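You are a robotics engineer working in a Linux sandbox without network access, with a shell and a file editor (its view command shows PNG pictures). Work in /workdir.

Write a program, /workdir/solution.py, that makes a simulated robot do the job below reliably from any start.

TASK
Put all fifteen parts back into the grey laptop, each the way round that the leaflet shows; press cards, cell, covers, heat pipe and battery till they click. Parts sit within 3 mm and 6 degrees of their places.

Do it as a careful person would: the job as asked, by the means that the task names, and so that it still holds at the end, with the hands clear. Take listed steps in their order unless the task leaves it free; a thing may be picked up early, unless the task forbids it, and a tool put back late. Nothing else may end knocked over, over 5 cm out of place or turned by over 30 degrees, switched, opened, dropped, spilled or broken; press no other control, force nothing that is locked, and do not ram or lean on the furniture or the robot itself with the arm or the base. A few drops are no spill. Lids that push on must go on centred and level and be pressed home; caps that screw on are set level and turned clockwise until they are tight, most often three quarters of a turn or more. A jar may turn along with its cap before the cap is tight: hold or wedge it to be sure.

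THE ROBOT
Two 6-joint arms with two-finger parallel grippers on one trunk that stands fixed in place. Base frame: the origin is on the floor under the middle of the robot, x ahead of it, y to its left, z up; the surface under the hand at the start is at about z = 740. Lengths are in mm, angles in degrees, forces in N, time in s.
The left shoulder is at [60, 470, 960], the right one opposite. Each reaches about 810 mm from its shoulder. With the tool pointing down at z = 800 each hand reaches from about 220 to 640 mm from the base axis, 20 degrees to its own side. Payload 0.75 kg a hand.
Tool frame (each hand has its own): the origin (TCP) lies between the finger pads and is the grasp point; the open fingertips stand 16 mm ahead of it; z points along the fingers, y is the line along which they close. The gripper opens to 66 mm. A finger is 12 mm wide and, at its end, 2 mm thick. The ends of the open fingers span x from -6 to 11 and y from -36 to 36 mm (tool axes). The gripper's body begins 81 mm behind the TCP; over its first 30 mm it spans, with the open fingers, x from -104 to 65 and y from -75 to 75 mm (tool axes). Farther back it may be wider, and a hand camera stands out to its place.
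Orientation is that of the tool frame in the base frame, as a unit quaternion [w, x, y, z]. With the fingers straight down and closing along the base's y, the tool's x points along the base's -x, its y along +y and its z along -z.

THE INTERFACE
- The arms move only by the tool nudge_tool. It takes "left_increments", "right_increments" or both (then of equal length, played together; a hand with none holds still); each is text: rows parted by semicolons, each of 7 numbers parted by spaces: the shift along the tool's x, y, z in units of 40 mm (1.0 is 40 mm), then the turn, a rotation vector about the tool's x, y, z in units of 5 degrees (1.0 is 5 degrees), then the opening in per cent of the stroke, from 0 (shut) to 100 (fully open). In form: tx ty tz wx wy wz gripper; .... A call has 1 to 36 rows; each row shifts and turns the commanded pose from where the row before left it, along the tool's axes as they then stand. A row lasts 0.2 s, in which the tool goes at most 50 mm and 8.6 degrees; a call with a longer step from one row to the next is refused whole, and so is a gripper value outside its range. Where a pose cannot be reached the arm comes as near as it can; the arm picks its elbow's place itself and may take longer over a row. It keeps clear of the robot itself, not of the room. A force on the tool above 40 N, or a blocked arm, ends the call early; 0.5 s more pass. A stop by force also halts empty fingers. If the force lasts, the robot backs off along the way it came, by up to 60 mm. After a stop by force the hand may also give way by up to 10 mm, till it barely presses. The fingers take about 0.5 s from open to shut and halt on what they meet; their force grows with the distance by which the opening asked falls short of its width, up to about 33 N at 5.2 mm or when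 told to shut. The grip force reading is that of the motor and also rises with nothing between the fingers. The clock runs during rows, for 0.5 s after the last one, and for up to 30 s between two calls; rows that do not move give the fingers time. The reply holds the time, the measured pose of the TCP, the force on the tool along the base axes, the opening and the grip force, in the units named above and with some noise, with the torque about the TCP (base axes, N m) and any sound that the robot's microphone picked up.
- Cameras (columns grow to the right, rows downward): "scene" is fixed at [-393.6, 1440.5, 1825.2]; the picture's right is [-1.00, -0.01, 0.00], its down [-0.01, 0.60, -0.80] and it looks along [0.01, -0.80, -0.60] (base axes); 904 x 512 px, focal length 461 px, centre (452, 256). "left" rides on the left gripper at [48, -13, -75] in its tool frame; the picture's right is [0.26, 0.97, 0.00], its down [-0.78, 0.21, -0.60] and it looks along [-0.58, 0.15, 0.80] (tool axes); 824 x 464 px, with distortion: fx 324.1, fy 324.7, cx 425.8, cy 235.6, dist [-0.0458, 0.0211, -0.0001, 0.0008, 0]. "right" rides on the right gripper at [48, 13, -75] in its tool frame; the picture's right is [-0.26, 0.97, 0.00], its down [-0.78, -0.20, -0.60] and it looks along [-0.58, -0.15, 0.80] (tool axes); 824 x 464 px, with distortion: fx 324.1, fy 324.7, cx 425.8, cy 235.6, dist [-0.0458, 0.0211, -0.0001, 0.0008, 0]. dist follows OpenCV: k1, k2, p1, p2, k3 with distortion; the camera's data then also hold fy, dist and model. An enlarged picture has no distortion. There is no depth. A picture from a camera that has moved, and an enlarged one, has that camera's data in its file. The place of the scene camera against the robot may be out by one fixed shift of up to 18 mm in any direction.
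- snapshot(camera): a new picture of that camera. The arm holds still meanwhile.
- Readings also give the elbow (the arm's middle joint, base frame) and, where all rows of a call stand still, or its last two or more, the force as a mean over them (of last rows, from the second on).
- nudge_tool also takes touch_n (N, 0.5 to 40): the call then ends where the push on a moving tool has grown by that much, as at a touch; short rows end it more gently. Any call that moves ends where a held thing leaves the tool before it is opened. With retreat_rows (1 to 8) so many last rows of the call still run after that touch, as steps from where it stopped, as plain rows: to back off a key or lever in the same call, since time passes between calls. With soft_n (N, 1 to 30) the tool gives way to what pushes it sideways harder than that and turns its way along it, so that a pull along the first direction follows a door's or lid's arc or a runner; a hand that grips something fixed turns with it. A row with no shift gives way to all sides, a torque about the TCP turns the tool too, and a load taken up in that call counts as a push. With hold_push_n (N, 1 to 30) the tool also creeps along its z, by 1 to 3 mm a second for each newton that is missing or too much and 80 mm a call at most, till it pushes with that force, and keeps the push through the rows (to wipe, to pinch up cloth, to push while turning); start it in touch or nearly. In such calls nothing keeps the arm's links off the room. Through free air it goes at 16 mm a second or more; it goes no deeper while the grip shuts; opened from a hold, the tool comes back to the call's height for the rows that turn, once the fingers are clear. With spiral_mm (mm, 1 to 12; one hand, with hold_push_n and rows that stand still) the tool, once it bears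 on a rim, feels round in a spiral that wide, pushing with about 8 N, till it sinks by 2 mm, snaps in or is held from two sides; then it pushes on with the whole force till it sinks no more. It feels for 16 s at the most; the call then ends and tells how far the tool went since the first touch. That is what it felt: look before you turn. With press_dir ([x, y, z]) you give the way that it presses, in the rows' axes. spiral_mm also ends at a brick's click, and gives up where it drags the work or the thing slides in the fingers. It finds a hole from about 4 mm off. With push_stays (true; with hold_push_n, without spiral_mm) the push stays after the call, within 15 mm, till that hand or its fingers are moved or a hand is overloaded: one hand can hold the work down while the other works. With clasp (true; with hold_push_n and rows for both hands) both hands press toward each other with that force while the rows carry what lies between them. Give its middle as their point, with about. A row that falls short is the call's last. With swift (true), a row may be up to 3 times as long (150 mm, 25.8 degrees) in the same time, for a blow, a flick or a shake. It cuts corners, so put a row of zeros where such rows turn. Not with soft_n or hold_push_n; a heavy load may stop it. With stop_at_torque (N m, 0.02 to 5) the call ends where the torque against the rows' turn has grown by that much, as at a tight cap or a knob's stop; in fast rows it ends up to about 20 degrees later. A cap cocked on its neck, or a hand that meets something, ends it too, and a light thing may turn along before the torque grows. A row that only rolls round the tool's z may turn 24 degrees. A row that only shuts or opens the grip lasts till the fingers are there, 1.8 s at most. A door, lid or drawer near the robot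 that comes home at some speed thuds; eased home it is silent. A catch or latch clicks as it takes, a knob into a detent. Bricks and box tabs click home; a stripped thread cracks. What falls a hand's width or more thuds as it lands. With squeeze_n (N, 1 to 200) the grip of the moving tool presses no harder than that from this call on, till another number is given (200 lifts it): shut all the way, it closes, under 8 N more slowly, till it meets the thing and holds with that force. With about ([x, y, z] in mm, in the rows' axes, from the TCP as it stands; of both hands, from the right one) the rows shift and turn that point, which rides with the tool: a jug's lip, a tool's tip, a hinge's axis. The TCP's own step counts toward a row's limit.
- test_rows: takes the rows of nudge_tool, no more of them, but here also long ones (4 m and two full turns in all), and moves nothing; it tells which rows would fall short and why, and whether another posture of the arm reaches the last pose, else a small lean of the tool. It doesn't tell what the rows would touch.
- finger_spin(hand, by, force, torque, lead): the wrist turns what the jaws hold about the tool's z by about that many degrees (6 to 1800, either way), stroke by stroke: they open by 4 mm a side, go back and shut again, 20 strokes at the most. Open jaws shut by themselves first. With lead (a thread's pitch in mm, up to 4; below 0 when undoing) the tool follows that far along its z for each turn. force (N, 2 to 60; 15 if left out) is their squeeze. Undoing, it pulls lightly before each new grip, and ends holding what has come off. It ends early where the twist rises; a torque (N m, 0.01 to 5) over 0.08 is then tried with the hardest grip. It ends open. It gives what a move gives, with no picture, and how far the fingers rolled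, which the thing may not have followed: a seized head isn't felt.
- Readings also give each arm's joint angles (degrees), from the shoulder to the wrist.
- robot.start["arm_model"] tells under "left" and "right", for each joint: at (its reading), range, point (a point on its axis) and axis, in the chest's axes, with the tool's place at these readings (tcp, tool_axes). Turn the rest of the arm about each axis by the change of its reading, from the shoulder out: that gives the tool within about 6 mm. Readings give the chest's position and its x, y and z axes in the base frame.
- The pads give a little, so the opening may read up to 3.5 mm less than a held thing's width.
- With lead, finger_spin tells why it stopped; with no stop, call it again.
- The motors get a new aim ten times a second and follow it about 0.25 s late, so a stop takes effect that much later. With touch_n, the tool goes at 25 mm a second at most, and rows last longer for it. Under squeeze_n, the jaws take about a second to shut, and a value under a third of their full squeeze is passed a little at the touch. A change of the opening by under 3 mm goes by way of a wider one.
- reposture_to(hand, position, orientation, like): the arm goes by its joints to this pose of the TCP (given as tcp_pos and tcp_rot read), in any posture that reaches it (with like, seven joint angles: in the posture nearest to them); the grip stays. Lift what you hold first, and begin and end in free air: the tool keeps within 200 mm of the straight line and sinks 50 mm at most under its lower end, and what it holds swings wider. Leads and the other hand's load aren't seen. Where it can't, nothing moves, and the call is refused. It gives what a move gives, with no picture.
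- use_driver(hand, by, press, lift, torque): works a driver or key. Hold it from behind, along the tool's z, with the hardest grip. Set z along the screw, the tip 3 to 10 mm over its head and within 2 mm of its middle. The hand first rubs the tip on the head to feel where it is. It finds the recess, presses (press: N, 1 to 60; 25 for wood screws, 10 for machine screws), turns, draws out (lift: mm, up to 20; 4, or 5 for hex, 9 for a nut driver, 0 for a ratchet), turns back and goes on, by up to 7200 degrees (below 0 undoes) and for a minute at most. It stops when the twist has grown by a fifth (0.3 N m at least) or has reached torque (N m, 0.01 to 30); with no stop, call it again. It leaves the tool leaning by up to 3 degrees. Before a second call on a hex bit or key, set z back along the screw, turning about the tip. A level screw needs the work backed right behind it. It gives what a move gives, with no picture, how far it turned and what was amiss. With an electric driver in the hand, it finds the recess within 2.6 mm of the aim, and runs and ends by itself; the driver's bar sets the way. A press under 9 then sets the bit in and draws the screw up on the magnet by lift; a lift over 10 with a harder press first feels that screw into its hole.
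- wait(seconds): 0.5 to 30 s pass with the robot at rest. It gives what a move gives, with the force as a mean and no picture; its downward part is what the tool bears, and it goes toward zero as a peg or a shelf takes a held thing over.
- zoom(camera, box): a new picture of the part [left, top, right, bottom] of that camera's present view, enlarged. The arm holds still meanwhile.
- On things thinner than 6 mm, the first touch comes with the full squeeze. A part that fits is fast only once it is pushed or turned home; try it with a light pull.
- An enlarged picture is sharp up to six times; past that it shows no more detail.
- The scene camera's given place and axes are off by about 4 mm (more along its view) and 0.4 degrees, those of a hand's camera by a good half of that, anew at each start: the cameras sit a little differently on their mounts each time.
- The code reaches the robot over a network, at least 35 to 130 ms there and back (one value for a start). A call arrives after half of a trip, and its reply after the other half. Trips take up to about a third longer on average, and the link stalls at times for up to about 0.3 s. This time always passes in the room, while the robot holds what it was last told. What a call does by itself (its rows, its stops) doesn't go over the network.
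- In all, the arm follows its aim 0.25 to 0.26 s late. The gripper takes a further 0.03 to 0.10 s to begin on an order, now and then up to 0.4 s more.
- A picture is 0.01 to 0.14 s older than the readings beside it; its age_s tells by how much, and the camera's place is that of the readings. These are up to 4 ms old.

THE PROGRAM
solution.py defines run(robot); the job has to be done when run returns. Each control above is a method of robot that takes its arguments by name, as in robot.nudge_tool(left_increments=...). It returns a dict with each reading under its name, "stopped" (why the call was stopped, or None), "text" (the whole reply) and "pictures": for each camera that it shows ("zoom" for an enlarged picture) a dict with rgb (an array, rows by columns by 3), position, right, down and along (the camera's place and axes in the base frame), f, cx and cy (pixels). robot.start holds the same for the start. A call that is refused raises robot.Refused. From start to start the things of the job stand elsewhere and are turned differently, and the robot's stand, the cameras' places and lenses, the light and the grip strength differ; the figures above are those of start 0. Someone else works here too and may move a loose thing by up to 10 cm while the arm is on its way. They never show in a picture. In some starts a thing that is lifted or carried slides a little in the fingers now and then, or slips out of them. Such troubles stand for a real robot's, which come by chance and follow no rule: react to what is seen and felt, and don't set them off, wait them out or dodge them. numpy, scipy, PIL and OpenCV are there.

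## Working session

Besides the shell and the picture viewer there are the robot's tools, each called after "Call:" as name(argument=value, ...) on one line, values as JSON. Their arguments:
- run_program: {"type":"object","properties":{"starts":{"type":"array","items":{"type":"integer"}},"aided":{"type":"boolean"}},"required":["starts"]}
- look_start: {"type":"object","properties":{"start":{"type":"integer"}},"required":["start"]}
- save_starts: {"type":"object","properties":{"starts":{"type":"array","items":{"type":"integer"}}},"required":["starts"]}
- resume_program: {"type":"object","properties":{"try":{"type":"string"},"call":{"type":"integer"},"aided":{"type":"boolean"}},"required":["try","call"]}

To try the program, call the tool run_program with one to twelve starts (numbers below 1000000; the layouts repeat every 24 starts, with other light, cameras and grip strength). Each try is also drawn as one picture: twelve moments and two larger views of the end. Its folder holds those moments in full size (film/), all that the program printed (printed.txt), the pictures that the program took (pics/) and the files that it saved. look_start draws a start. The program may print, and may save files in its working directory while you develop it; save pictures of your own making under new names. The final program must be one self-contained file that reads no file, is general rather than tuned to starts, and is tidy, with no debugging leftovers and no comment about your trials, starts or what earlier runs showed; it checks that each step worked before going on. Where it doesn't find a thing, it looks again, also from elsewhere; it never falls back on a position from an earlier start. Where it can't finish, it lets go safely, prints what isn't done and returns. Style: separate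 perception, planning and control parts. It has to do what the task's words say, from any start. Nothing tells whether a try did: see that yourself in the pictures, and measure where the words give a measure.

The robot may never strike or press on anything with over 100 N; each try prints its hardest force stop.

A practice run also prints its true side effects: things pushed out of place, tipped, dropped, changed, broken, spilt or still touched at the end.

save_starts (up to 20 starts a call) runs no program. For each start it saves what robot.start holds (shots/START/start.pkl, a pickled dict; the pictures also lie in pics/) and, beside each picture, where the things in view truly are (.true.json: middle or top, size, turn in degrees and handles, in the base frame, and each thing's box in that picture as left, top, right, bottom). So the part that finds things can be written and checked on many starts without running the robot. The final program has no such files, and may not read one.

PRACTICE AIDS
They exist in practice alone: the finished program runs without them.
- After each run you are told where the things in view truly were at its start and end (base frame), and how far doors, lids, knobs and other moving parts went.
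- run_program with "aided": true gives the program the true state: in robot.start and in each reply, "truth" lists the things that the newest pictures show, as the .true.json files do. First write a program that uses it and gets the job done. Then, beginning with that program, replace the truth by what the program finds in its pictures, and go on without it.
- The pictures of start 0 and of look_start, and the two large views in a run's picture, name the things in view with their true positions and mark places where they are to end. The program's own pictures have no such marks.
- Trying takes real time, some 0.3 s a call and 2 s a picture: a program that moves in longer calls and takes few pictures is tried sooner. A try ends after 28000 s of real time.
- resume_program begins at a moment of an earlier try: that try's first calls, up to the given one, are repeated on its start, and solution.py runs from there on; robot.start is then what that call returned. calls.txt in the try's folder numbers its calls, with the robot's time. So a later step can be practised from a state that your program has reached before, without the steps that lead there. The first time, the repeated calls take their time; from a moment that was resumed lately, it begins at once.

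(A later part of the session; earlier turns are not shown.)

```bash
cd /workdir; wc -l src/*; cat src/00_head.py src/10_models.py
```

```text
   77 src/00_head.py
  181 src/10_models.py
   48 src/20_kin.py
  258 src/30_vision.py
   64 src/35_calib.py
  186 src/40_scene.py
  146 src/50_plan.py
  260 src/55_grasp.py
  153 src/60_control.py
  358 src/70_job.py
 1731 total
"""Refit the fifteen parts of an opened laptop with a two-armed robot.

Layout: geometry, models, perception, planning, control, the job.
Lengths are in mm and angles in degrees. A pose is a 4x4 matrix; a_b maps frame b into frame a.
"""
import functools
import itertools
import math
from dataclasses import dataclass, replace

import cv2
import numpy as np
import scipy.fft
from scipy.optimize import least_squares
from scipy.spatial.transform import Rotation
from scipy.stats import qmc


class Trouble(Exception):
    """A step did not work out."""


# ---------------------------------------------------------------- geometry

def pose(position=(0, 0, 0), rotation=None):
    matrix = np.eye(4)
    matrix[:3, 3] = position
    if rotation is not None:
        matrix[:3, :3] = rotation
    return matrix


def shift(x=0.0, y=0.0, z=0.0):
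    return pose((x, y, z))


def turn(x=0.0, y=0.0, z=0.0):
    """The pose that turns by the rotation vector (x, y, z)."""
    return pose(rotation=Rotation.from_rotvec([x, y, z], degrees=True).as_matrix())


def inv(a):
    return pose(-a[:3, :3].T @ a[:3, 3], a[:3, :3].T)


def apply(a, points):
    return np.asarray(points, float) @ a[:3, :3].T + a[:3, 3]


def apply_each(poses, points):
    """The points as moved by one pose, or by each of many."""
    return points @ poses[..., :3, :3].swapaxes(-1, -2) + poses[..., None, :3, 3]


def rotvec(a):
    return Rotation.from_matrix(a[:3, :3]).as_rotvec(degrees=True)


def yaw_of(a):
    return np.degrees(np.arctan2(a[1, 0] - a[0, 1], a[0, 0] + a[1, 1]))


def tilt_of(a):
    return np.degrees(np.arccos(np.clip(a[2, 2], -1, 1)))


def levelled(a):
    return shift(*a[:3, 3]) @ turn(z=yaw_of(a))


def wrap(angle, period=360.0):
    return (angle + period / 2) % period - period / 2


def norm(vector):
    return float(np.linalg.norm(vector))


# ---------------------------------------------------------------- models

BLACK, GREY, PALE, WHITE = (44, 44, 46), (120, 122, 125), (178, 178, 174), (215, 215, 218)
GOLD, ORANGE, RED, COPPER = (180, 155, 75), (205, 135, 48), (168, 58, 54), (182, 116, 74)
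GREEN, DARK_GREEN, BLUE, NAVY = (56, 106, 71), (48, 77, 58), (35, 72, 124), (48, 78, 130)


@dataclass
class Prism:
    """An upright piece of one colour with a convex, anticlockwise outline."""
    outline: np.ndarray
    low: float
    high: float
    colour: tuple
    border: str = 'edge'    # or 'line' for a thin pale line round it, or None if it is not to be traced

    def corners(self):
        return np.vstack([np.c_[self.outline, np.full(len(self.outline), z)] for z in (self.high, self.low)])

    def moved(self, by):
        outline = apply(levelled(by), np.c_[self.outline, np.zeros(len(self.outline))])[:, :2]
        return Prism(outline, self.low + by[2, 3], self.high + by[2, 3], self.colour, self.border)


def block(x0, x1, y0, y1, low, high, colour, border='edge'):
    (x0, x1), (y0, y1) = sorted((x0, x1)), sorted((y0, y1))
    return Prism(np.array([[x0, y0], [x1, y0], [x1, y1], [x0, y1]], float), low, high, colour, border)


def disc(x, y, radius, low, high, colour, border='edge'):
    angles = np.linspace(0, 2 * np.pi, int(8 + 2 * radius), endpoint=False)
    return Prism(np.c_[x + radius * np.cos(angles), y + radius * np.sin(angles)], low, high, colour, border)


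def strip(line, width, low, high, colour):
    """The prisms of a band that follows a line of points."""
    line = np.array(line, float)
    steps = np.diff(line, axis=0)
    normals = steps[:, ::-1] * [-1, 1] / np.linalg.norm(steps, axis=1, keepdims=True)
    before, after = np.vstack([normals[:1], normals]), np.vstack([normals, normals[-1:]])
    out = width / 2 * (before + after) / (1 + (before * after).sum(1, keepdims=True))
    return [Prism(np.array([line[k] - out[k], line[k + 1] - out[k + 1], line[k + 1] + out[k + 1], line[k] + out[k]]),
                  low, high, colour) for k in range(len(steps))]


@dataclass
class Hold:
    """Two opposite sides by which a part can be gripped."""
    width: float
    span: float             # how far from their middle
    height: float           # of the fingertips over the part's foot
    heading: float = 0.0    # the direction in which the sides run
    middle: tuple = (0.0, 0.0)
    cost: float = 0.0


@dataclass(eq=False)
class Model:
    """A thing's shape in its own frame: x to the right and y away as it lies in the laptop, z up from its foot."""
    name: str
    size: tuple
    prisms: list
    holds: tuple = ()
    period: float = 360.0    # the turn after which it looks the same; 0 if it is round
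    repeat: tuple = ()       # the step by which a pattern on it repeats

    @property
    def radius(self):
        return math.hypot(*self.size[:2]) / 2


TOUCHPAD = Model('touchpad', (96, 54, 4), [
    block(-48, 48, -27, 27, 0, 2.4, DARK_GREEN), block(-28.6, 28.6, -21.5, 21.5, 2.4, 2.41, DARK_GREEN, 'line'),
    block(-11.2, 11.2, 14.8, 20, 2.4, 3.8, WHITE), block(-9.05, 9.05, 20, 27, 2.4, 3.7, ORANGE),
    block(-38.8, -30.45, -4.15, 4.15, 2.4, 3.2, BLACK)], [Hold(54, 28, -0.8)])
SPEAKER = Model('speaker', (24, 62, 10), [
    block(-11.8, 11.8, -31, 31, 0, 9.6, BLACK), block(-8.05, 8.05, -17.2, 17.2, 9.6, 10.6, GREY),
    *[disc(0, y, 4.25, 9.6, 10.7, (70, 108, 185)) for y in (-25.3, 25.3)]],
    [Hold(24, 12, 4, 90), Hold(62, 0, 4, cost=4)], 180)
FAN = Model('fan', (54, 54, 9), [
    Prism(np.array([[-20, -27], [20, -27], [25, -25], [27, -20], [27, 27], [-27, 27], [-27, -20], [-25, -25]], float),
          0, 8.8, BLACK),
    block(-25.15, 25.15, 21.5, 26.6, 8.8, 9, ORANGE), disc(0, -2.05, 19.45, 9, 9.1, BLACK, 'line'),
    disc(0, -2.05, 9, 9.1, 9.2, (185, 198, 208))], [Hold(54, 0, 4), Hold(54, 0, 4, 90)])
MEMORY = Model('memory module', (70, 30, 4), [
    block(-35, 35, -15, 15, 0, 2.4, GREEN), block(-34.3, 34.3, 11.2, 15, 2.4, 2.5, GOLD),
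    block(-31.2, -21.15, -11, 7.1, 2.4, 3.6, BLACK), block(-18.1, -8.05, -11, 7.1, 2.4, 3.6, BLACK),
    block(-4, 32.25, -11.05, 7, 3.8, 3.9, WHITE)], [Hold(30, 20, -1)])
PORT_BOARD = Model('port board', (44, 30, 8), [
    block(-22, 22, -15, 15, 0, 2.4, RED), block(-16.65, -7.65, -4.5, 4.5, 2.4, 3.4, BLACK),
    *[block(6.5, 21.4, s * 1.05, s * 13.95, 2.4, 8.1, (150, 150, 148)) for s in (-1, 1)]],
    [Hold(30, 6, -1), Hold(44, 0, -1, 90)])
WIRELESS = Model('wireless card', (30, 22, 4), [
    block(-15, 15, -11, 11, 0, 2.4, (190, 186, 172)), block(-12.25, 8.3, -9.3, 9.3, 2.4, 4.2, WHITE),
    block(11.15, 15, -10.1, 10.1, 2.4, 2.5, (182, 170, 125))], [Hold(22, 0, -1), Hold(30, 0, -1, 90)])
CELL = Model('clock cell', (20, 20, 3.2), [disc(0, 0, 10, 0, 3.2, (140, 141, 142))], [Hold(20, 0, -1)], 0)
DRIVE = Model('drive card', (80, 22, 4), [
    block(-40, 40, -11, 11, 0, 2.4, BLACK), block(-37.05, 15.2, -9.6, 9.6, 3.9, 4, WHITE),
    block(36.5, 40, -10.3, 10.3, 2.4, 2.5, GOLD)], [Hold(22, 10, -1, middle=(-4, 0))])
SHIELD = Model('shield', (160, 40, 8), [
    block(-80, 80, -20, 20, 0, 8, PALE),
    *[disc(6.4 * k, y, 0.9, 8, 8.01, BLACK) for k in range(-11, 12) for y in (-10, 0, 10)]],
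    [Hold(40, 50, 3)], 180, (6.4, 0))
SPREADER = Model('heat spreader', (66, 22, 5), [
    block(-33, 33, -11, 11, 0, 5, (10, 35, 80)),
    *[block(-33, 33, y - 1, y + 1, 5, 5.01, BLUE) for y in (-10, -5, 0, 5, 10)]], [Hold(22, 10, 0)], 180, (0, 5))
PIPE_LINE = [(30.2, 0), (40.2, 3), (66.7, 24), (77.7, 27.6), (146, 27.6)]
HEAT_PIPE = Model('heat pipe', (293, 52, 10), [
    block(-22, 22, -18, 18, 0, 3, COPPER),
    *strip([(-x, y) for x, y in PIPE_LINE[::-1]] + PIPE_LINE, 9.7, 4.6, 8.2, COPPER)], [Hold(36, 6, -0.8), Hold(10, 26, 4, cost=1)])
BATTERY = Model('battery', (196, 56, 9), [
    block(-98.4, 98.4, -28, 28, 0, 8.8, BLACK), block(-15.15, 15.15, 18.7, 27.8, 8.8, 9.3, RED),
    block(35.55, 89.65, -21.7, 9.25, 8.8, 8.9, (195, 197, 198))], [Hold(56, 0, 3)])

FLOOR, PAD = -2.3, 1.95
LAPTOP = Model('laptop', (340, 241, 20), [
    block(-165, 165, -112, 112, FLOOR, FLOOR, (190, 190, 200), None),
    block(-167.1, 167.1, -32.7, 34.5, FLOOR, 0, NAVY), block(-86.6, 86.6, 30, 109.3, FLOOR, 0, NAVY),
    block(-48, 48, -97, -43, FLOOR, FLOOR + 0.1, (62, 62, 64)), block(-15, 15, -39.7, -33.7, FLOOR, 3.6, RED),
    block(-15, 15, 64, 90, 0, 0.5, (55, 135, 85)), block(-8.1, 8.1, 71.3, 82.6, 0.5, 1.1, (160, 162, 168)),
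    block(-143, -66.6, -21.65, -9.7, 0, PAD, BLACK), block(-71.1, -66.75, -21.4, -9.9, PAD, PAD + 0.1, GOLD),
    block(33.3, 59.4, -21.65, -9.7, 0, PAD, BLACK), block(54.8, 59.1, -21.4, -9.9, PAD, PAD + 0.1, GOLD),
    disc(-14.1, -15.6, 8.15, 0, PAD, BLACK), block(122, 162, -19.6, 0.5, 0, PAD, BLACK),
    *[prism for s in (-1, 1) for prism in (
        disc(s * 121, 64.85, 18.9, FLOOR, FLOOR + 0.1, BLACK),
        block(s * 129, s * 145, -92, -52, FLOOR, FLOOR + 0.1, BLACK),
        block(s * 62.4, s * 96.9, -92.2, -45.9, FLOOR, 2.4, GREY),
        block(s * 6.35, s * 72.3, 18.65, 38.7, 0, PAD, BLACK),
        block(s * 9.1, s * 69.5, 38.7, 42.7, PAD, PAD + 0.1, GOLD))]],
    [Hold(8, 20, 3, middle=(x, -116)) for x in (-95, 95)])

LAPTOP_RIM = [block(-170, 170, s * 112, s * 120, FLOOR, 11, GREY) for s in (-1, 1)] + [
    block(s * 165, s * 170, -120, 120, FLOOR, 11, GREY) for s in (-1, 1)]
# The room to leave for the pen cup and the calendar that stand behind the laptop.
NEIGHBOURS = [block(-440, -315, 300, 420, 0, 150, GREY),
              Prism(np.array([[323, 322], [461, 285], [492, 400], [354, 437]]), 0, 160, GREY)]


@dataclass(eq=False)
class Bay:
    """A part's place in the laptop."""
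    model: Model
    seat: np.ndarray        # the pose of the part there, in the laptop's frame
    guides: list            # the posts that stand round it
    clicks: bool = True     # whether a catch takes the part


def corner_guides(x, y, half_x, half_y, length, top):
    return [block(x + a * (half_x - length), x + a * (half_x + 3), y + b * (half_y - length), y + b * (half_y + 3),
                  FLOOR, top, GREY) for a in (-1, 1) for b in (-1, 1)]


def cornered_bay(model, x, y, z, length, top, clicks=True):
    return Bay(model, shift(x, y, z), corner_guides(x, y, model.size[0] / 2, model.size[1] / 2, length, top), clicks)


BAYS = [    # in the leaflet's order
    cornered_bay(SPEAKER, -137, -72.4, FLOOR, 6, 1.6, False), cornered_bay(SPEAKER, 137, -72.4, FLOOR, 6, 1.6, False),
    cornered_bay(TOUCHPAD, 0, -70, FLOOR, 6, 1.6, False),
    cornered_bay(FAN, -121, 66.7, FLOOR, 13.5, 1.6, False), cornered_bay(FAN, 121, 66.7, FLOOR, 13.5, 1.6, False),
    cornered_bay(MEMORY, -39.3, 28.7, PAD, 4, 4.3), cornered_bay(MEMORY, 39.3, 28.7, PAD, 4, 4.3),
    cornered_bay(PORT_BOARD, 142, -9.6, PAD, 3.5, 4.3),
    cornered_bay(WIRELESS, 46.35, -15.7, PAD, 3.5, 4.3),
    Bay(CELL, shift(-14.1, -15.6, PAD), corner_guides(-14.1, -15.6, 8.5, 6, 1, 4.3)),
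    cornered_bay(DRIVE, -104.7, -15.7, PAD, 3.5, 4.3),
    cornered_bay(SHIELD, 0, 28.7, 0, 6, 4),
    Bay(SPREADER, shift(-108.7, -15.7, 6.7), corner_guides(-108.7, -15.7, 25, 12, 2, 9)),
    Bay(HEAT_PIPE, shift(0, 77, PAD), corner_guides(0, 77, 22, 18, 6, 4.5)),
    cornered_bay(BATTERY, 0, -70, 2.6, 9, 6.3)]

STROKE = 66.0
# One finger as two convex pieces, in the tool's frame with the gripper shut.
FINGER_BLADE = np.array([[9.1, 0, 15.1], [9.1, 1.55, 15.3], [-0.9, 0, 15.1], [-0.9, 1.4, 15.3], [20.9, 4.9, -40.7],
                         [20.6, 23, -38.7], [-29.8, 7.4, -75], [-29, 24, -75], [20, 24, -75], [20, 8, -75]])
FINGER_ROOT = np.array([[x, y, z] for y in (6, 22.5) for x, z in
                        ((21, -41), (26.6, -45), (32.6, -51), (35, -59), (32.6, -67), (27.6, -77), (8, -77))])


def finger_pieces(gap, pieces=(FINGER_BLADE, FINGER_ROOT)):
    return [(piece + [0, gap / 2, 0]) * [1, side, 1] for piece in pieces for side in (-1, 1)]
```

```bash
cd /workdir; cat src/20_kin.py src/30_vision.py
```

```text
# ---------------------------------------------------------------- kinematics

UPPER_ARM, UPPER_ARM_BEND, FOREARM, HAND = 305.94, 11.31, 300.0, 199.8
SHOULDER = {'left': np.array([60.0, 470.0, 960.0]), 'right': np.array([60.0, -470.0, 960.0])}
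SENSE = {'left': -1.0, 'right': 1.0}
LOWEST_JOINTS = np.array([-120.0, -80.0, 24.0, -140.0, 14.0, -174.0])
HIGHEST_JOINTS = np.array([120.0, 67.0, 170.0, 140.0, 120.0, 174.0])


def about_y(angle):
    c, s = math.cos(math.radians(angle)), math.sin(math.radians(angle))
    return np.array([[c, 0, s], [0, 1, 0], [-s, 0, c]])


def about_z(angle):
    c, s = math.cos(math.radians(angle)), math.sin(math.radians(angle))
    return np.array([[c, -s, 0], [s, c, 0], [0, 0, 1]])


def forward(side, q):
    """The tool's pose at the joint angles q."""
    sense = SENSE[side]
    waist = about_z(sense * q[0])
    upper, fore = waist @ about_y(q[1] + UPPER_ARM_BEND), waist @ about_y(q[1] + q[2])
    tool = fore @ about_z(sense * q[3]) @ about_y(q[4]) @ about_z(sense * q[5])
    return pose(SHOULDER[side] + UPPER_ARM * upper[:, 2] + FOREARM * fore[:, 2] + HAND * tool[:, 2], tool)


def inverse(side, tool):
    """The joint angles (elbow up, wrist bent down) for one or many poses of the tool; stretched out beyond reach."""
    sense = SENSE[side]
    x, y, z = (tool[..., :3, 3] - HAND * tool[..., :3, 2] - SHOULDER[side]).T
    bend = np.arccos(np.clip((x * x + y * y + z * z - UPPER_ARM ** 2 - FOREARM ** 2) / (2 * UPPER_ARM * FOREARM), -1, 1))
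    waist = np.arctan2(y, x)
    upper = np.arctan2(np.hypot(x, y), z) - np.arctan2(FOREARM * np.sin(bend), UPPER_ARM + FOREARM * np.cos(bend))
    along_x, along_y, up = tool.T[:3, :3].swapaxes(0, 1)
    out, aside = np.cos(waist) * along_x + np.sin(waist) * along_y, np.cos(waist) * along_y - np.sin(waist) * along_x
    below = np.cos(upper + bend) * out - np.sin(upper + bend) * up
    ahead = np.sin(upper + bend) * out + np.cos(upper + bend) * up
    angles = np.degrees([sense * waist, upper, bend, sense * np.arctan2(aside[2], below[2]),
                         np.arccos(ahead[2].clip(-1, 1)), sense * np.arctan2(ahead[1], -ahead[0])])
    return angles.T + [0, -UPPER_ARM_BEND, UPPER_ARM_BEND, 0, 0, 0]


def facing(heading, pitch):
    """A downward tool with its camera toward heading, leaning so that the camera rises with pitch."""
    return pose(rotation=about_z(heading) @ np.diag([1.0, -1.0, -1.0]) @ about_y(pitch))

# ---------------------------------------------------------------- perception: pictures and edges

FAINT = 7.0         # the step in brightness from which an edge counts
BLEACHED = 238.0    # the brightness from which a picture shows little more than white
# Where a fit starts from, as shares of its reach.
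SCATTERED = np.vstack([np.zeros(6), 2 * qmc.Halton(6, seed=0).random(47) - 1]) * [1, 1, 0.5, 0.4, 0.4, 0.6]


def camera_pose(picture):
    axes = np.array([picture['right'], picture['down'], picture['along']]).T
    return pose(picture['position'], Rotation.from_matrix(axes).as_matrix())


def lens_matrix(picture):
    f = picture['f']
    return np.array([[f, 0, picture['cx'] - 0.5], [0, picture.get('fy', f), picture['cy'] - 0.5], [0, 0, 1]])


def project(lens, camera_thing, points):
    rays = apply(camera_thing, points) @ lens.T
    return rays[..., :2] / np.maximum(rays[..., 2:], 2.0)


def sample(image, pixels, mode=cv2.INTER_LINEAR, beyond=0):
    return cv2.remap(image, np.ascontiguousarray(pixels, np.float32), None, mode, borderValue=beyond)


def paint(image, pixels, value):
    cv2.fillConvexPoly(image, cv2.convexHull((np.clip(pixels, -8000, 8000) * 16).astype(np.int32)), value, shift=4)


class View:
    """An undistorted picture from a hand's camera, with the state of the arm that took it."""

    def __init__(self, picture, arm, joints, gap):
        self.image, self.lens = np.asarray(picture['rgb'], np.float32), lens_matrix(picture)
        self.arm, self.joints, self.gap = arm, joints, gap
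        self.locate()

    def locate(self):
        """Work out the camera's pose and what the fingers hide from the arm's present calibration."""
        self.tool = forward(self.arm.side, self.joints + self.arm.offsets)
        self.camera = self.tool @ self.arm.mount
        hidden = np.zeros(self.image.shape[:2], np.uint8)
        for piece in finger_pieces(self.gap):
            paint(hidden, project(self.lens, inv(self.arm.mount), piece), 1)
        self.hidden = cv2.dilate(hidden, np.ones((7, 7)))

    def pixels(self, world_thing, points):
        return project(self.lens, inv(self.camera) @ world_thing, points)

    def labels(self, prisms, world_thing, covers=()):
        """Per pixel, the number of the prism seen there: -1 for none, -2 where something is in the way."""
        labels = np.full(self.hidden.shape, -1, np.int16)
        for k in np.argsort([prism.high for prism in prisms], kind='stable'):
            paint(labels, self.pixels(world_thing, prisms[k].corners()), int(k))
        for model, world_cover in covers:
            for prism in model.prisms:
                paint(labels, self.pixels(world_cover, prism.corners()), -2)
        labels[self.hidden > 0] = -2
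        return labels


@dataclass
class Edges:
    """Points on the edges that a thing should show in a picture."""
    points: np.ndarray
    pixels: np.ndarray
    normals: np.ndarray
    contrasts: np.ndarray   # expected colour step from outside to inside; zero where it is unknown
    insides: np.ndarray     # the colour that the picture shows inside
    lines: np.ndarray       # whether it is a thin line rather than a step
    lengths: np.ndarray


def expected_edges(view, prisms, world_thing, covers=()):
    labels = view.labels(prisms, world_thing, covers)
    eye = (inv(world_thing) @ view.camera)[:3, 3]
    spacing = 3 * abs(eye[2]) / view.lens[0, 0]
    colours = np.array([prism.colour for prism in prisms], float)
    rows = []
    for k, prism in enumerate(prisms):
        if prism.border is None:
            continue
        sides = np.roll(prism.outline, -1, 0) - prism.outline
        lengths = np.linalg.norm(sides, axis=1)
        counts = np.maximum(1, lengths // spacing).astype(int)
        side = np.repeat(np.arange(len(sides)), counts)
        share = (np.arange(len(side)) - (np.cumsum(counts) - counts)[side] + 0.5) / counts[side]
        start, along = prism.outline[side], sides[side] / lengths[side, None]
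        flank = ((eye[:2] - start) * along[:, ::-1] * [1, -1]).sum(1) > 0
        height = np.where(flank & (colours[k].mean() < 135), prism.low, prism.high)
        rows.append(np.c_[start + share[:, None] * sides[side], height, along, np.zeros(len(side)),
                          np.full(len(side), k), (lengths / counts)[side], flank & (height > prism.low + 0.5)])
    rows = np.vstack(rows)
    points, owner, rim = rows[:, :3], rows[:, 6].astype(int), rows[:, 8] > 0
    pixels = view.pixels(world_thing, points)
    along = view.pixels(world_thing, points + 0.1 * rows[:, 3:6]) - pixels
    normals = along[:, ::-1] * [-1, 1] / np.linalg.norm(along, axis=1, keepdims=True).clip(1e-9)
    across = pixels[:, None] + np.array([-1.5, 2, 5])[:, None] * normals[:, None]
    inner, outer, far = sample(labels, across, cv2.INTER_NEAREST, -2).T
    lines = np.array([prism.border == 'line' for prism in prisms])[owner]
    beside = np.where((rim & (outer == owner))[:, None], 0.6 * colours[owner], colours[outer.clip(0)])
    contrasts = np.where(lines[:, None], 100, np.where((outer >= 0)[:, None], colours[owner] - beside, 0))
    bleached = (sample(view.image, across[:, :2]).mean(2).min(1) > BLEACHED) & (np.abs(contrasts).max(1) < 60)
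    shown = (inner == owner) & (outer != -2) & (far != -2) & ((outer == -1) | (np.abs(contrasts).max(1) > 12) & ~bleached)
    for k in np.unique(owner[shown & (outer == -1)]):
        seen = view.image[::3, ::3][labels[::3, ::3] == k]
        if len(seen) and likeness(seen := np.median(seen, axis=0), colours[k]) > 0.005:
            colours[k] = seen
    return Edges(*(values[shown] for values in (points, pixels, normals, contrasts, colours[owner], lines, rows[:, 7])))


def likeness(colours, others):
    """From 1 for equal colours down to 0; a change of hue counts for more than light and shade."""
    ratios = np.log((colours + 25) / (others + 25))
    shade = ratios.mean(-1, keepdims=True)
    return 1 / (1 + (shade[..., 0] / 0.5) ** 2 + ((ratios - shade) ** 2).sum(-1) / 0.14 ** 2) ** 2


def measure_edges(image, edges, reach):
    """The likeliest places of each edge within reach: how many pixels farther out, and how likely (0 to 1)."""
    steps = np.arange(-math.ceil(reach) - 3, math.ceil(reach) + 3.1, 0.5)
    line = edges.pixels[:, None] + steps[None, :, None] * edges.normals[:, None]
    aside = (edges.normals[:, ::-1] * [1, -1])[:, None]
    profile = sum(sample(image, line + s * aside) for s in (-1.5, -0.5, 0.5, 1.5)) / 4
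    deep, inner, centre, outer, beyond = (profile[:, 5 + k:len(steps) - 5 + k] for k in (-5, -2, 0, 2, 5))
    slopes = np.where(edges.lines[:, None, None], centre - np.maximum(deep, beyond), inner - outer)
    sizes = np.linalg.norm(edges.contrasts, axis=1, keepdims=True)
    strength = np.where(sizes > 0, np.einsum('nsc,nc->ns', slopes, edges.contrasts / sizes.clip(1e-6)),
                        np.linalg.norm(slopes, axis=2))
    before, middle, after = strength[:, :-2], strength[:, 1:-1], strength[:, 2:]
    peaks = (middle * ((middle >= before) & (middle > after))).clip(0)
    peaks *= np.where(sizes > 0, 1, likeness(deep[:, 1:-1], edges.insides[:, None]))
    row, best = np.arange(len(peaks))[:, None], np.argsort(-peaks)[:, :4]
    a, b, c, peaks = before[row, best], middle[row, best], after[row, best], peaks[row, best]
    offsets = steps[best + 6] + 0.25 * np.clip((a - c) / np.minimum(a - 2 * b + c, -1e-6), -1, 1)
    return offsets, np.clip(peaks / FAINT - 0.5, 0, 1) * np.sqrt(peaks / peaks[:, :1].clip(1e-6))


def align(image, lens, camera_thing, edges, reach, camera_guess, spread, starts=1):
    """The pose that best puts the edges on those in the image, held to the guess by its spread (mm, degrees).

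    Also returns the share of the edges that the image bears out.
    """
    rays = apply(camera_thing, edges.points)
    slant = (edges.normals * (lens[:2, 2] - edges.pixels)).sum(1)
    pull = np.c_[edges.normals * lens[0, 0], slant] / rays[:, 2:] @ camera_thing[:3, :3]
    jacobian = np.c_[pull, np.radians(np.cross(edges.points, pull))]
    scale = lens[0, 0] / rays[:, 2]
    offsets, weights = measure_edges(image, edges, max(3.0, reach * np.median(scale)))
    back = inv(camera_thing) @ camera_guess
    home = np.r_[back[:3, 3], rotvec(back)]
    steps = SCATTERED[:starts] * np.minimum(2.5 * spread, 0.85 * reach / np.sqrt(((jacobian / scale[:, None]) ** 2).max(0)))
    for width in np.r_[np.geomspace(max(reach / 4, 0.4), 0.4, 5), 0.4]:
        tolerance = np.maximum(width * scale, 1.0)
        misses = offsets - (steps @ jacobian.T)[..., None]
        shares = weights / (1 + np.square(np.square(misses / tolerance[:, None])))
        choice = shares.argmax(2)[..., None]
        share, target = (np.take_along_axis(values, choice, 2)[..., 0] for values in (shares, offsets[None]))
        weighted = jacobian.T * (share * edges.lengths / 8 / (tolerance / 2.5) ** 2)[:, None]
        steps = np.linalg.solve(weighted @ jacobian + np.diag(spread ** -2),
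                                weighted @ target[..., None] + (home / spread ** 2)[:, None])[..., 0]
    supports = share @ edges.lengths / edges.lengths.sum()
    best = np.argmax(supports - 0.004 * (((steps - home) / spread) ** 2).sum(1))
    return camera_thing @ shift(*steps[best, :3]) @ turn(*steps[best, 3:]), supports[best]


@dataclass
class Sighting:
    pose: np.ndarray
    support: float = 0.0    # the share of the expected edges that the picture shows
    length: float = 0.0     # the length of the expected edges


def fit(view, prisms, guess, spread, reach, covers=()):
    """Refine a thing's pose by its edges, which lie within reach (mm) of where the guess puts them."""
    camera_thing = camera_guess = inv(view.camera) @ guess
    for within, starts in ((reach, len(SCATTERED)), (max(reach / 2, 1.5), 12), (1.5, 1)):
        edges = expected_edges(view, prisms, view.camera @ camera_thing, covers)
        if len(edges.points) < 12:
            return Sighting(guess)
        camera_thing, support = align(view.image, view.lens, camera_thing, edges, within, camera_guess,
                                      np.array(spread, float), starts)
    return Sighting(view.camera @ camera_thing, support, edges.lengths.sum())


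def colour_error(view, prisms, world_thing):
    """How far the colours seen on a thing are from its model's, whatever the exposure (0 is a match)."""
    labels = view.labels(prisms, world_thing)
    gains, squares, weights = np.geomspace(0.7, 1.6, 25)[:, None], [], []
    for colour in {prism.colour for prism in prisms if np.ptp(prism.outline, axis=0).max() > 3}:
        seen = view.image[np.isin(labels, [k for k, prism in enumerate(prisms) if prism.colour == colour])]
        if len(seen) > 5:
            expected = np.minimum(gains * np.add(colour, 25), 250 + 25)
            squares.append((np.log((np.median(seen, axis=0) + 25) / expected) ** 2).mean(1))
            weights.append(len(seen) ** 0.5)
    return float(np.average(squares, axis=0, weights=weights).min() ** 0.5) if weights else 1.0


# ---------------------------------------------------------------- perception: search

def edge_directions(image, blur, floor):
    """Per pixel, the edge's direction at twice its angle, as a complex number no longer than 1."""
    logs = np.log(image + 25)
    slopes = cv2.Sobel(logs, cv2.CV_32F, 1, 0, scale=1 / 8) + 1j * cv2.Sobel(logs, cv2.CV_32F, 0, 1, scale=1 / 8)
    doubled = (slopes ** 2).sum(2)
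    sums = cv2.GaussianBlur(np.dstack([doubled.real, doubled.imag, (np.abs(slopes) ** 2).sum(2)]), (0, 0), blur)
    return (sums[..., 0] + 1j * sums[..., 1]) / (sums[..., 2] + floor ** 2)


@functools.cache
def outline_of(model):
    """Points on a model's edges as seen from above, with their doubled directions, both as complex numbers."""
    cell = max(0.4, model.radius / 150)
    half = int(model.radius * 1.1 / cell) + 5
    image = np.full((2 * half + 1, 2 * half + 1, 3), 0 if model.prisms[0].colour[0] > 100 else 255, np.float32)
    for prism in sorted(model.prisms, key=lambda prism: prism.high):
        if np.ptp(prism.outline, axis=0).max() > 3:
            paint(image, prism.outline / cell + half, prism.colour)
    directions = edge_directions(image, 0.7, 0.03)
    rows, columns = np.nonzero(np.abs(directions) > 0.7)
    return ((columns - half) + 1j * (rows - half)) * cell, directions[rows, columns] / len(rows)


def candidates(view, model, plane, extent, swing, count):
    """Likely poses of a model that lies on a plane, within extent of its origin and swing of its turn."""
    cell = float(np.clip(max(model.radius / 30, max(extent) / 250), 0.9, 3.0))
    halves = [int((size + model.radius) / cell) + 3 for size in extent]
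    fine = 2 if cell < 2 else 3
    xs, ys = [(np.arange(2 * half * fine) - (fine - 1) / 2) * cell / fine - half * cell for half in halves]
    top = max(prism.high for prism in model.prisms) - 1
    pixels = view.pixels(plane, np.dstack([*np.meshgrid(xs, ys), np.full((len(ys), len(xs)), top)]))
    shown = cv2.erode(sample(1 - view.hidden, pixels, cv2.INTER_NEAREST), np.ones((2 * fine + 1, 2 * fine + 1)))
    field = (edge_directions(sample(view.image, pixels), 0.8 * fine, 0.035 / fine) * shown)[::fine, ::fine]
    shape = [scipy.fft.next_fast_len(n) for n in field.shape]
    spectrum = scipy.fft.fft2(field.astype(np.complex64), shape)
    points, directions = outline_of(model)
    step, margin = np.degrees(2.2 * cell / model.radius), int(model.radius / cell)
    swing = min(swing, model.period / 2)
    peaks = []
    for angle in np.linspace(-swing, swing, 1 + 2 * math.ceil(swing / step)):
        spin = np.exp(1j * np.radians(angle))
        template, turned = np.zeros(shape, np.complex64), points * spin / cell
        np.add.at(template, (np.round(turned.imag).astype(int), np.round(turned.real).astype(int)), directions * spin ** 2)
        scores = scipy.fft.ifft2(spectrum * scipy.fft.fft2(template).conj()).real
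        scores = scores[margin:field.shape[0] - margin, margin:field.shape[1] - margin]
        for _ in range(3):
            row, column = np.unravel_index(scores.argmax(), scores.shape)
            peaks.append((scores[row, column], xs[(column + margin) * fine], ys[(row + margin) * fine], angle))
            scores[max(row - 8, 0):row + 9, max(column - 8, 0):column + 9] = -1
    chosen = []
    for score, x, y, angle in sorted(peaks, reverse=True):
        if len(chosen) < count and score > 0.1 and not any(
                math.hypot(x - a, y - b) < 6 * cell and abs(wrap(angle - c, model.period or 1)) < 20 for a, b, c in chosen):
            chosen.append((x, y, angle))
    return [plane @ shift(x, y) @ turn(z=angle) for x, y, angle in chosen]
```

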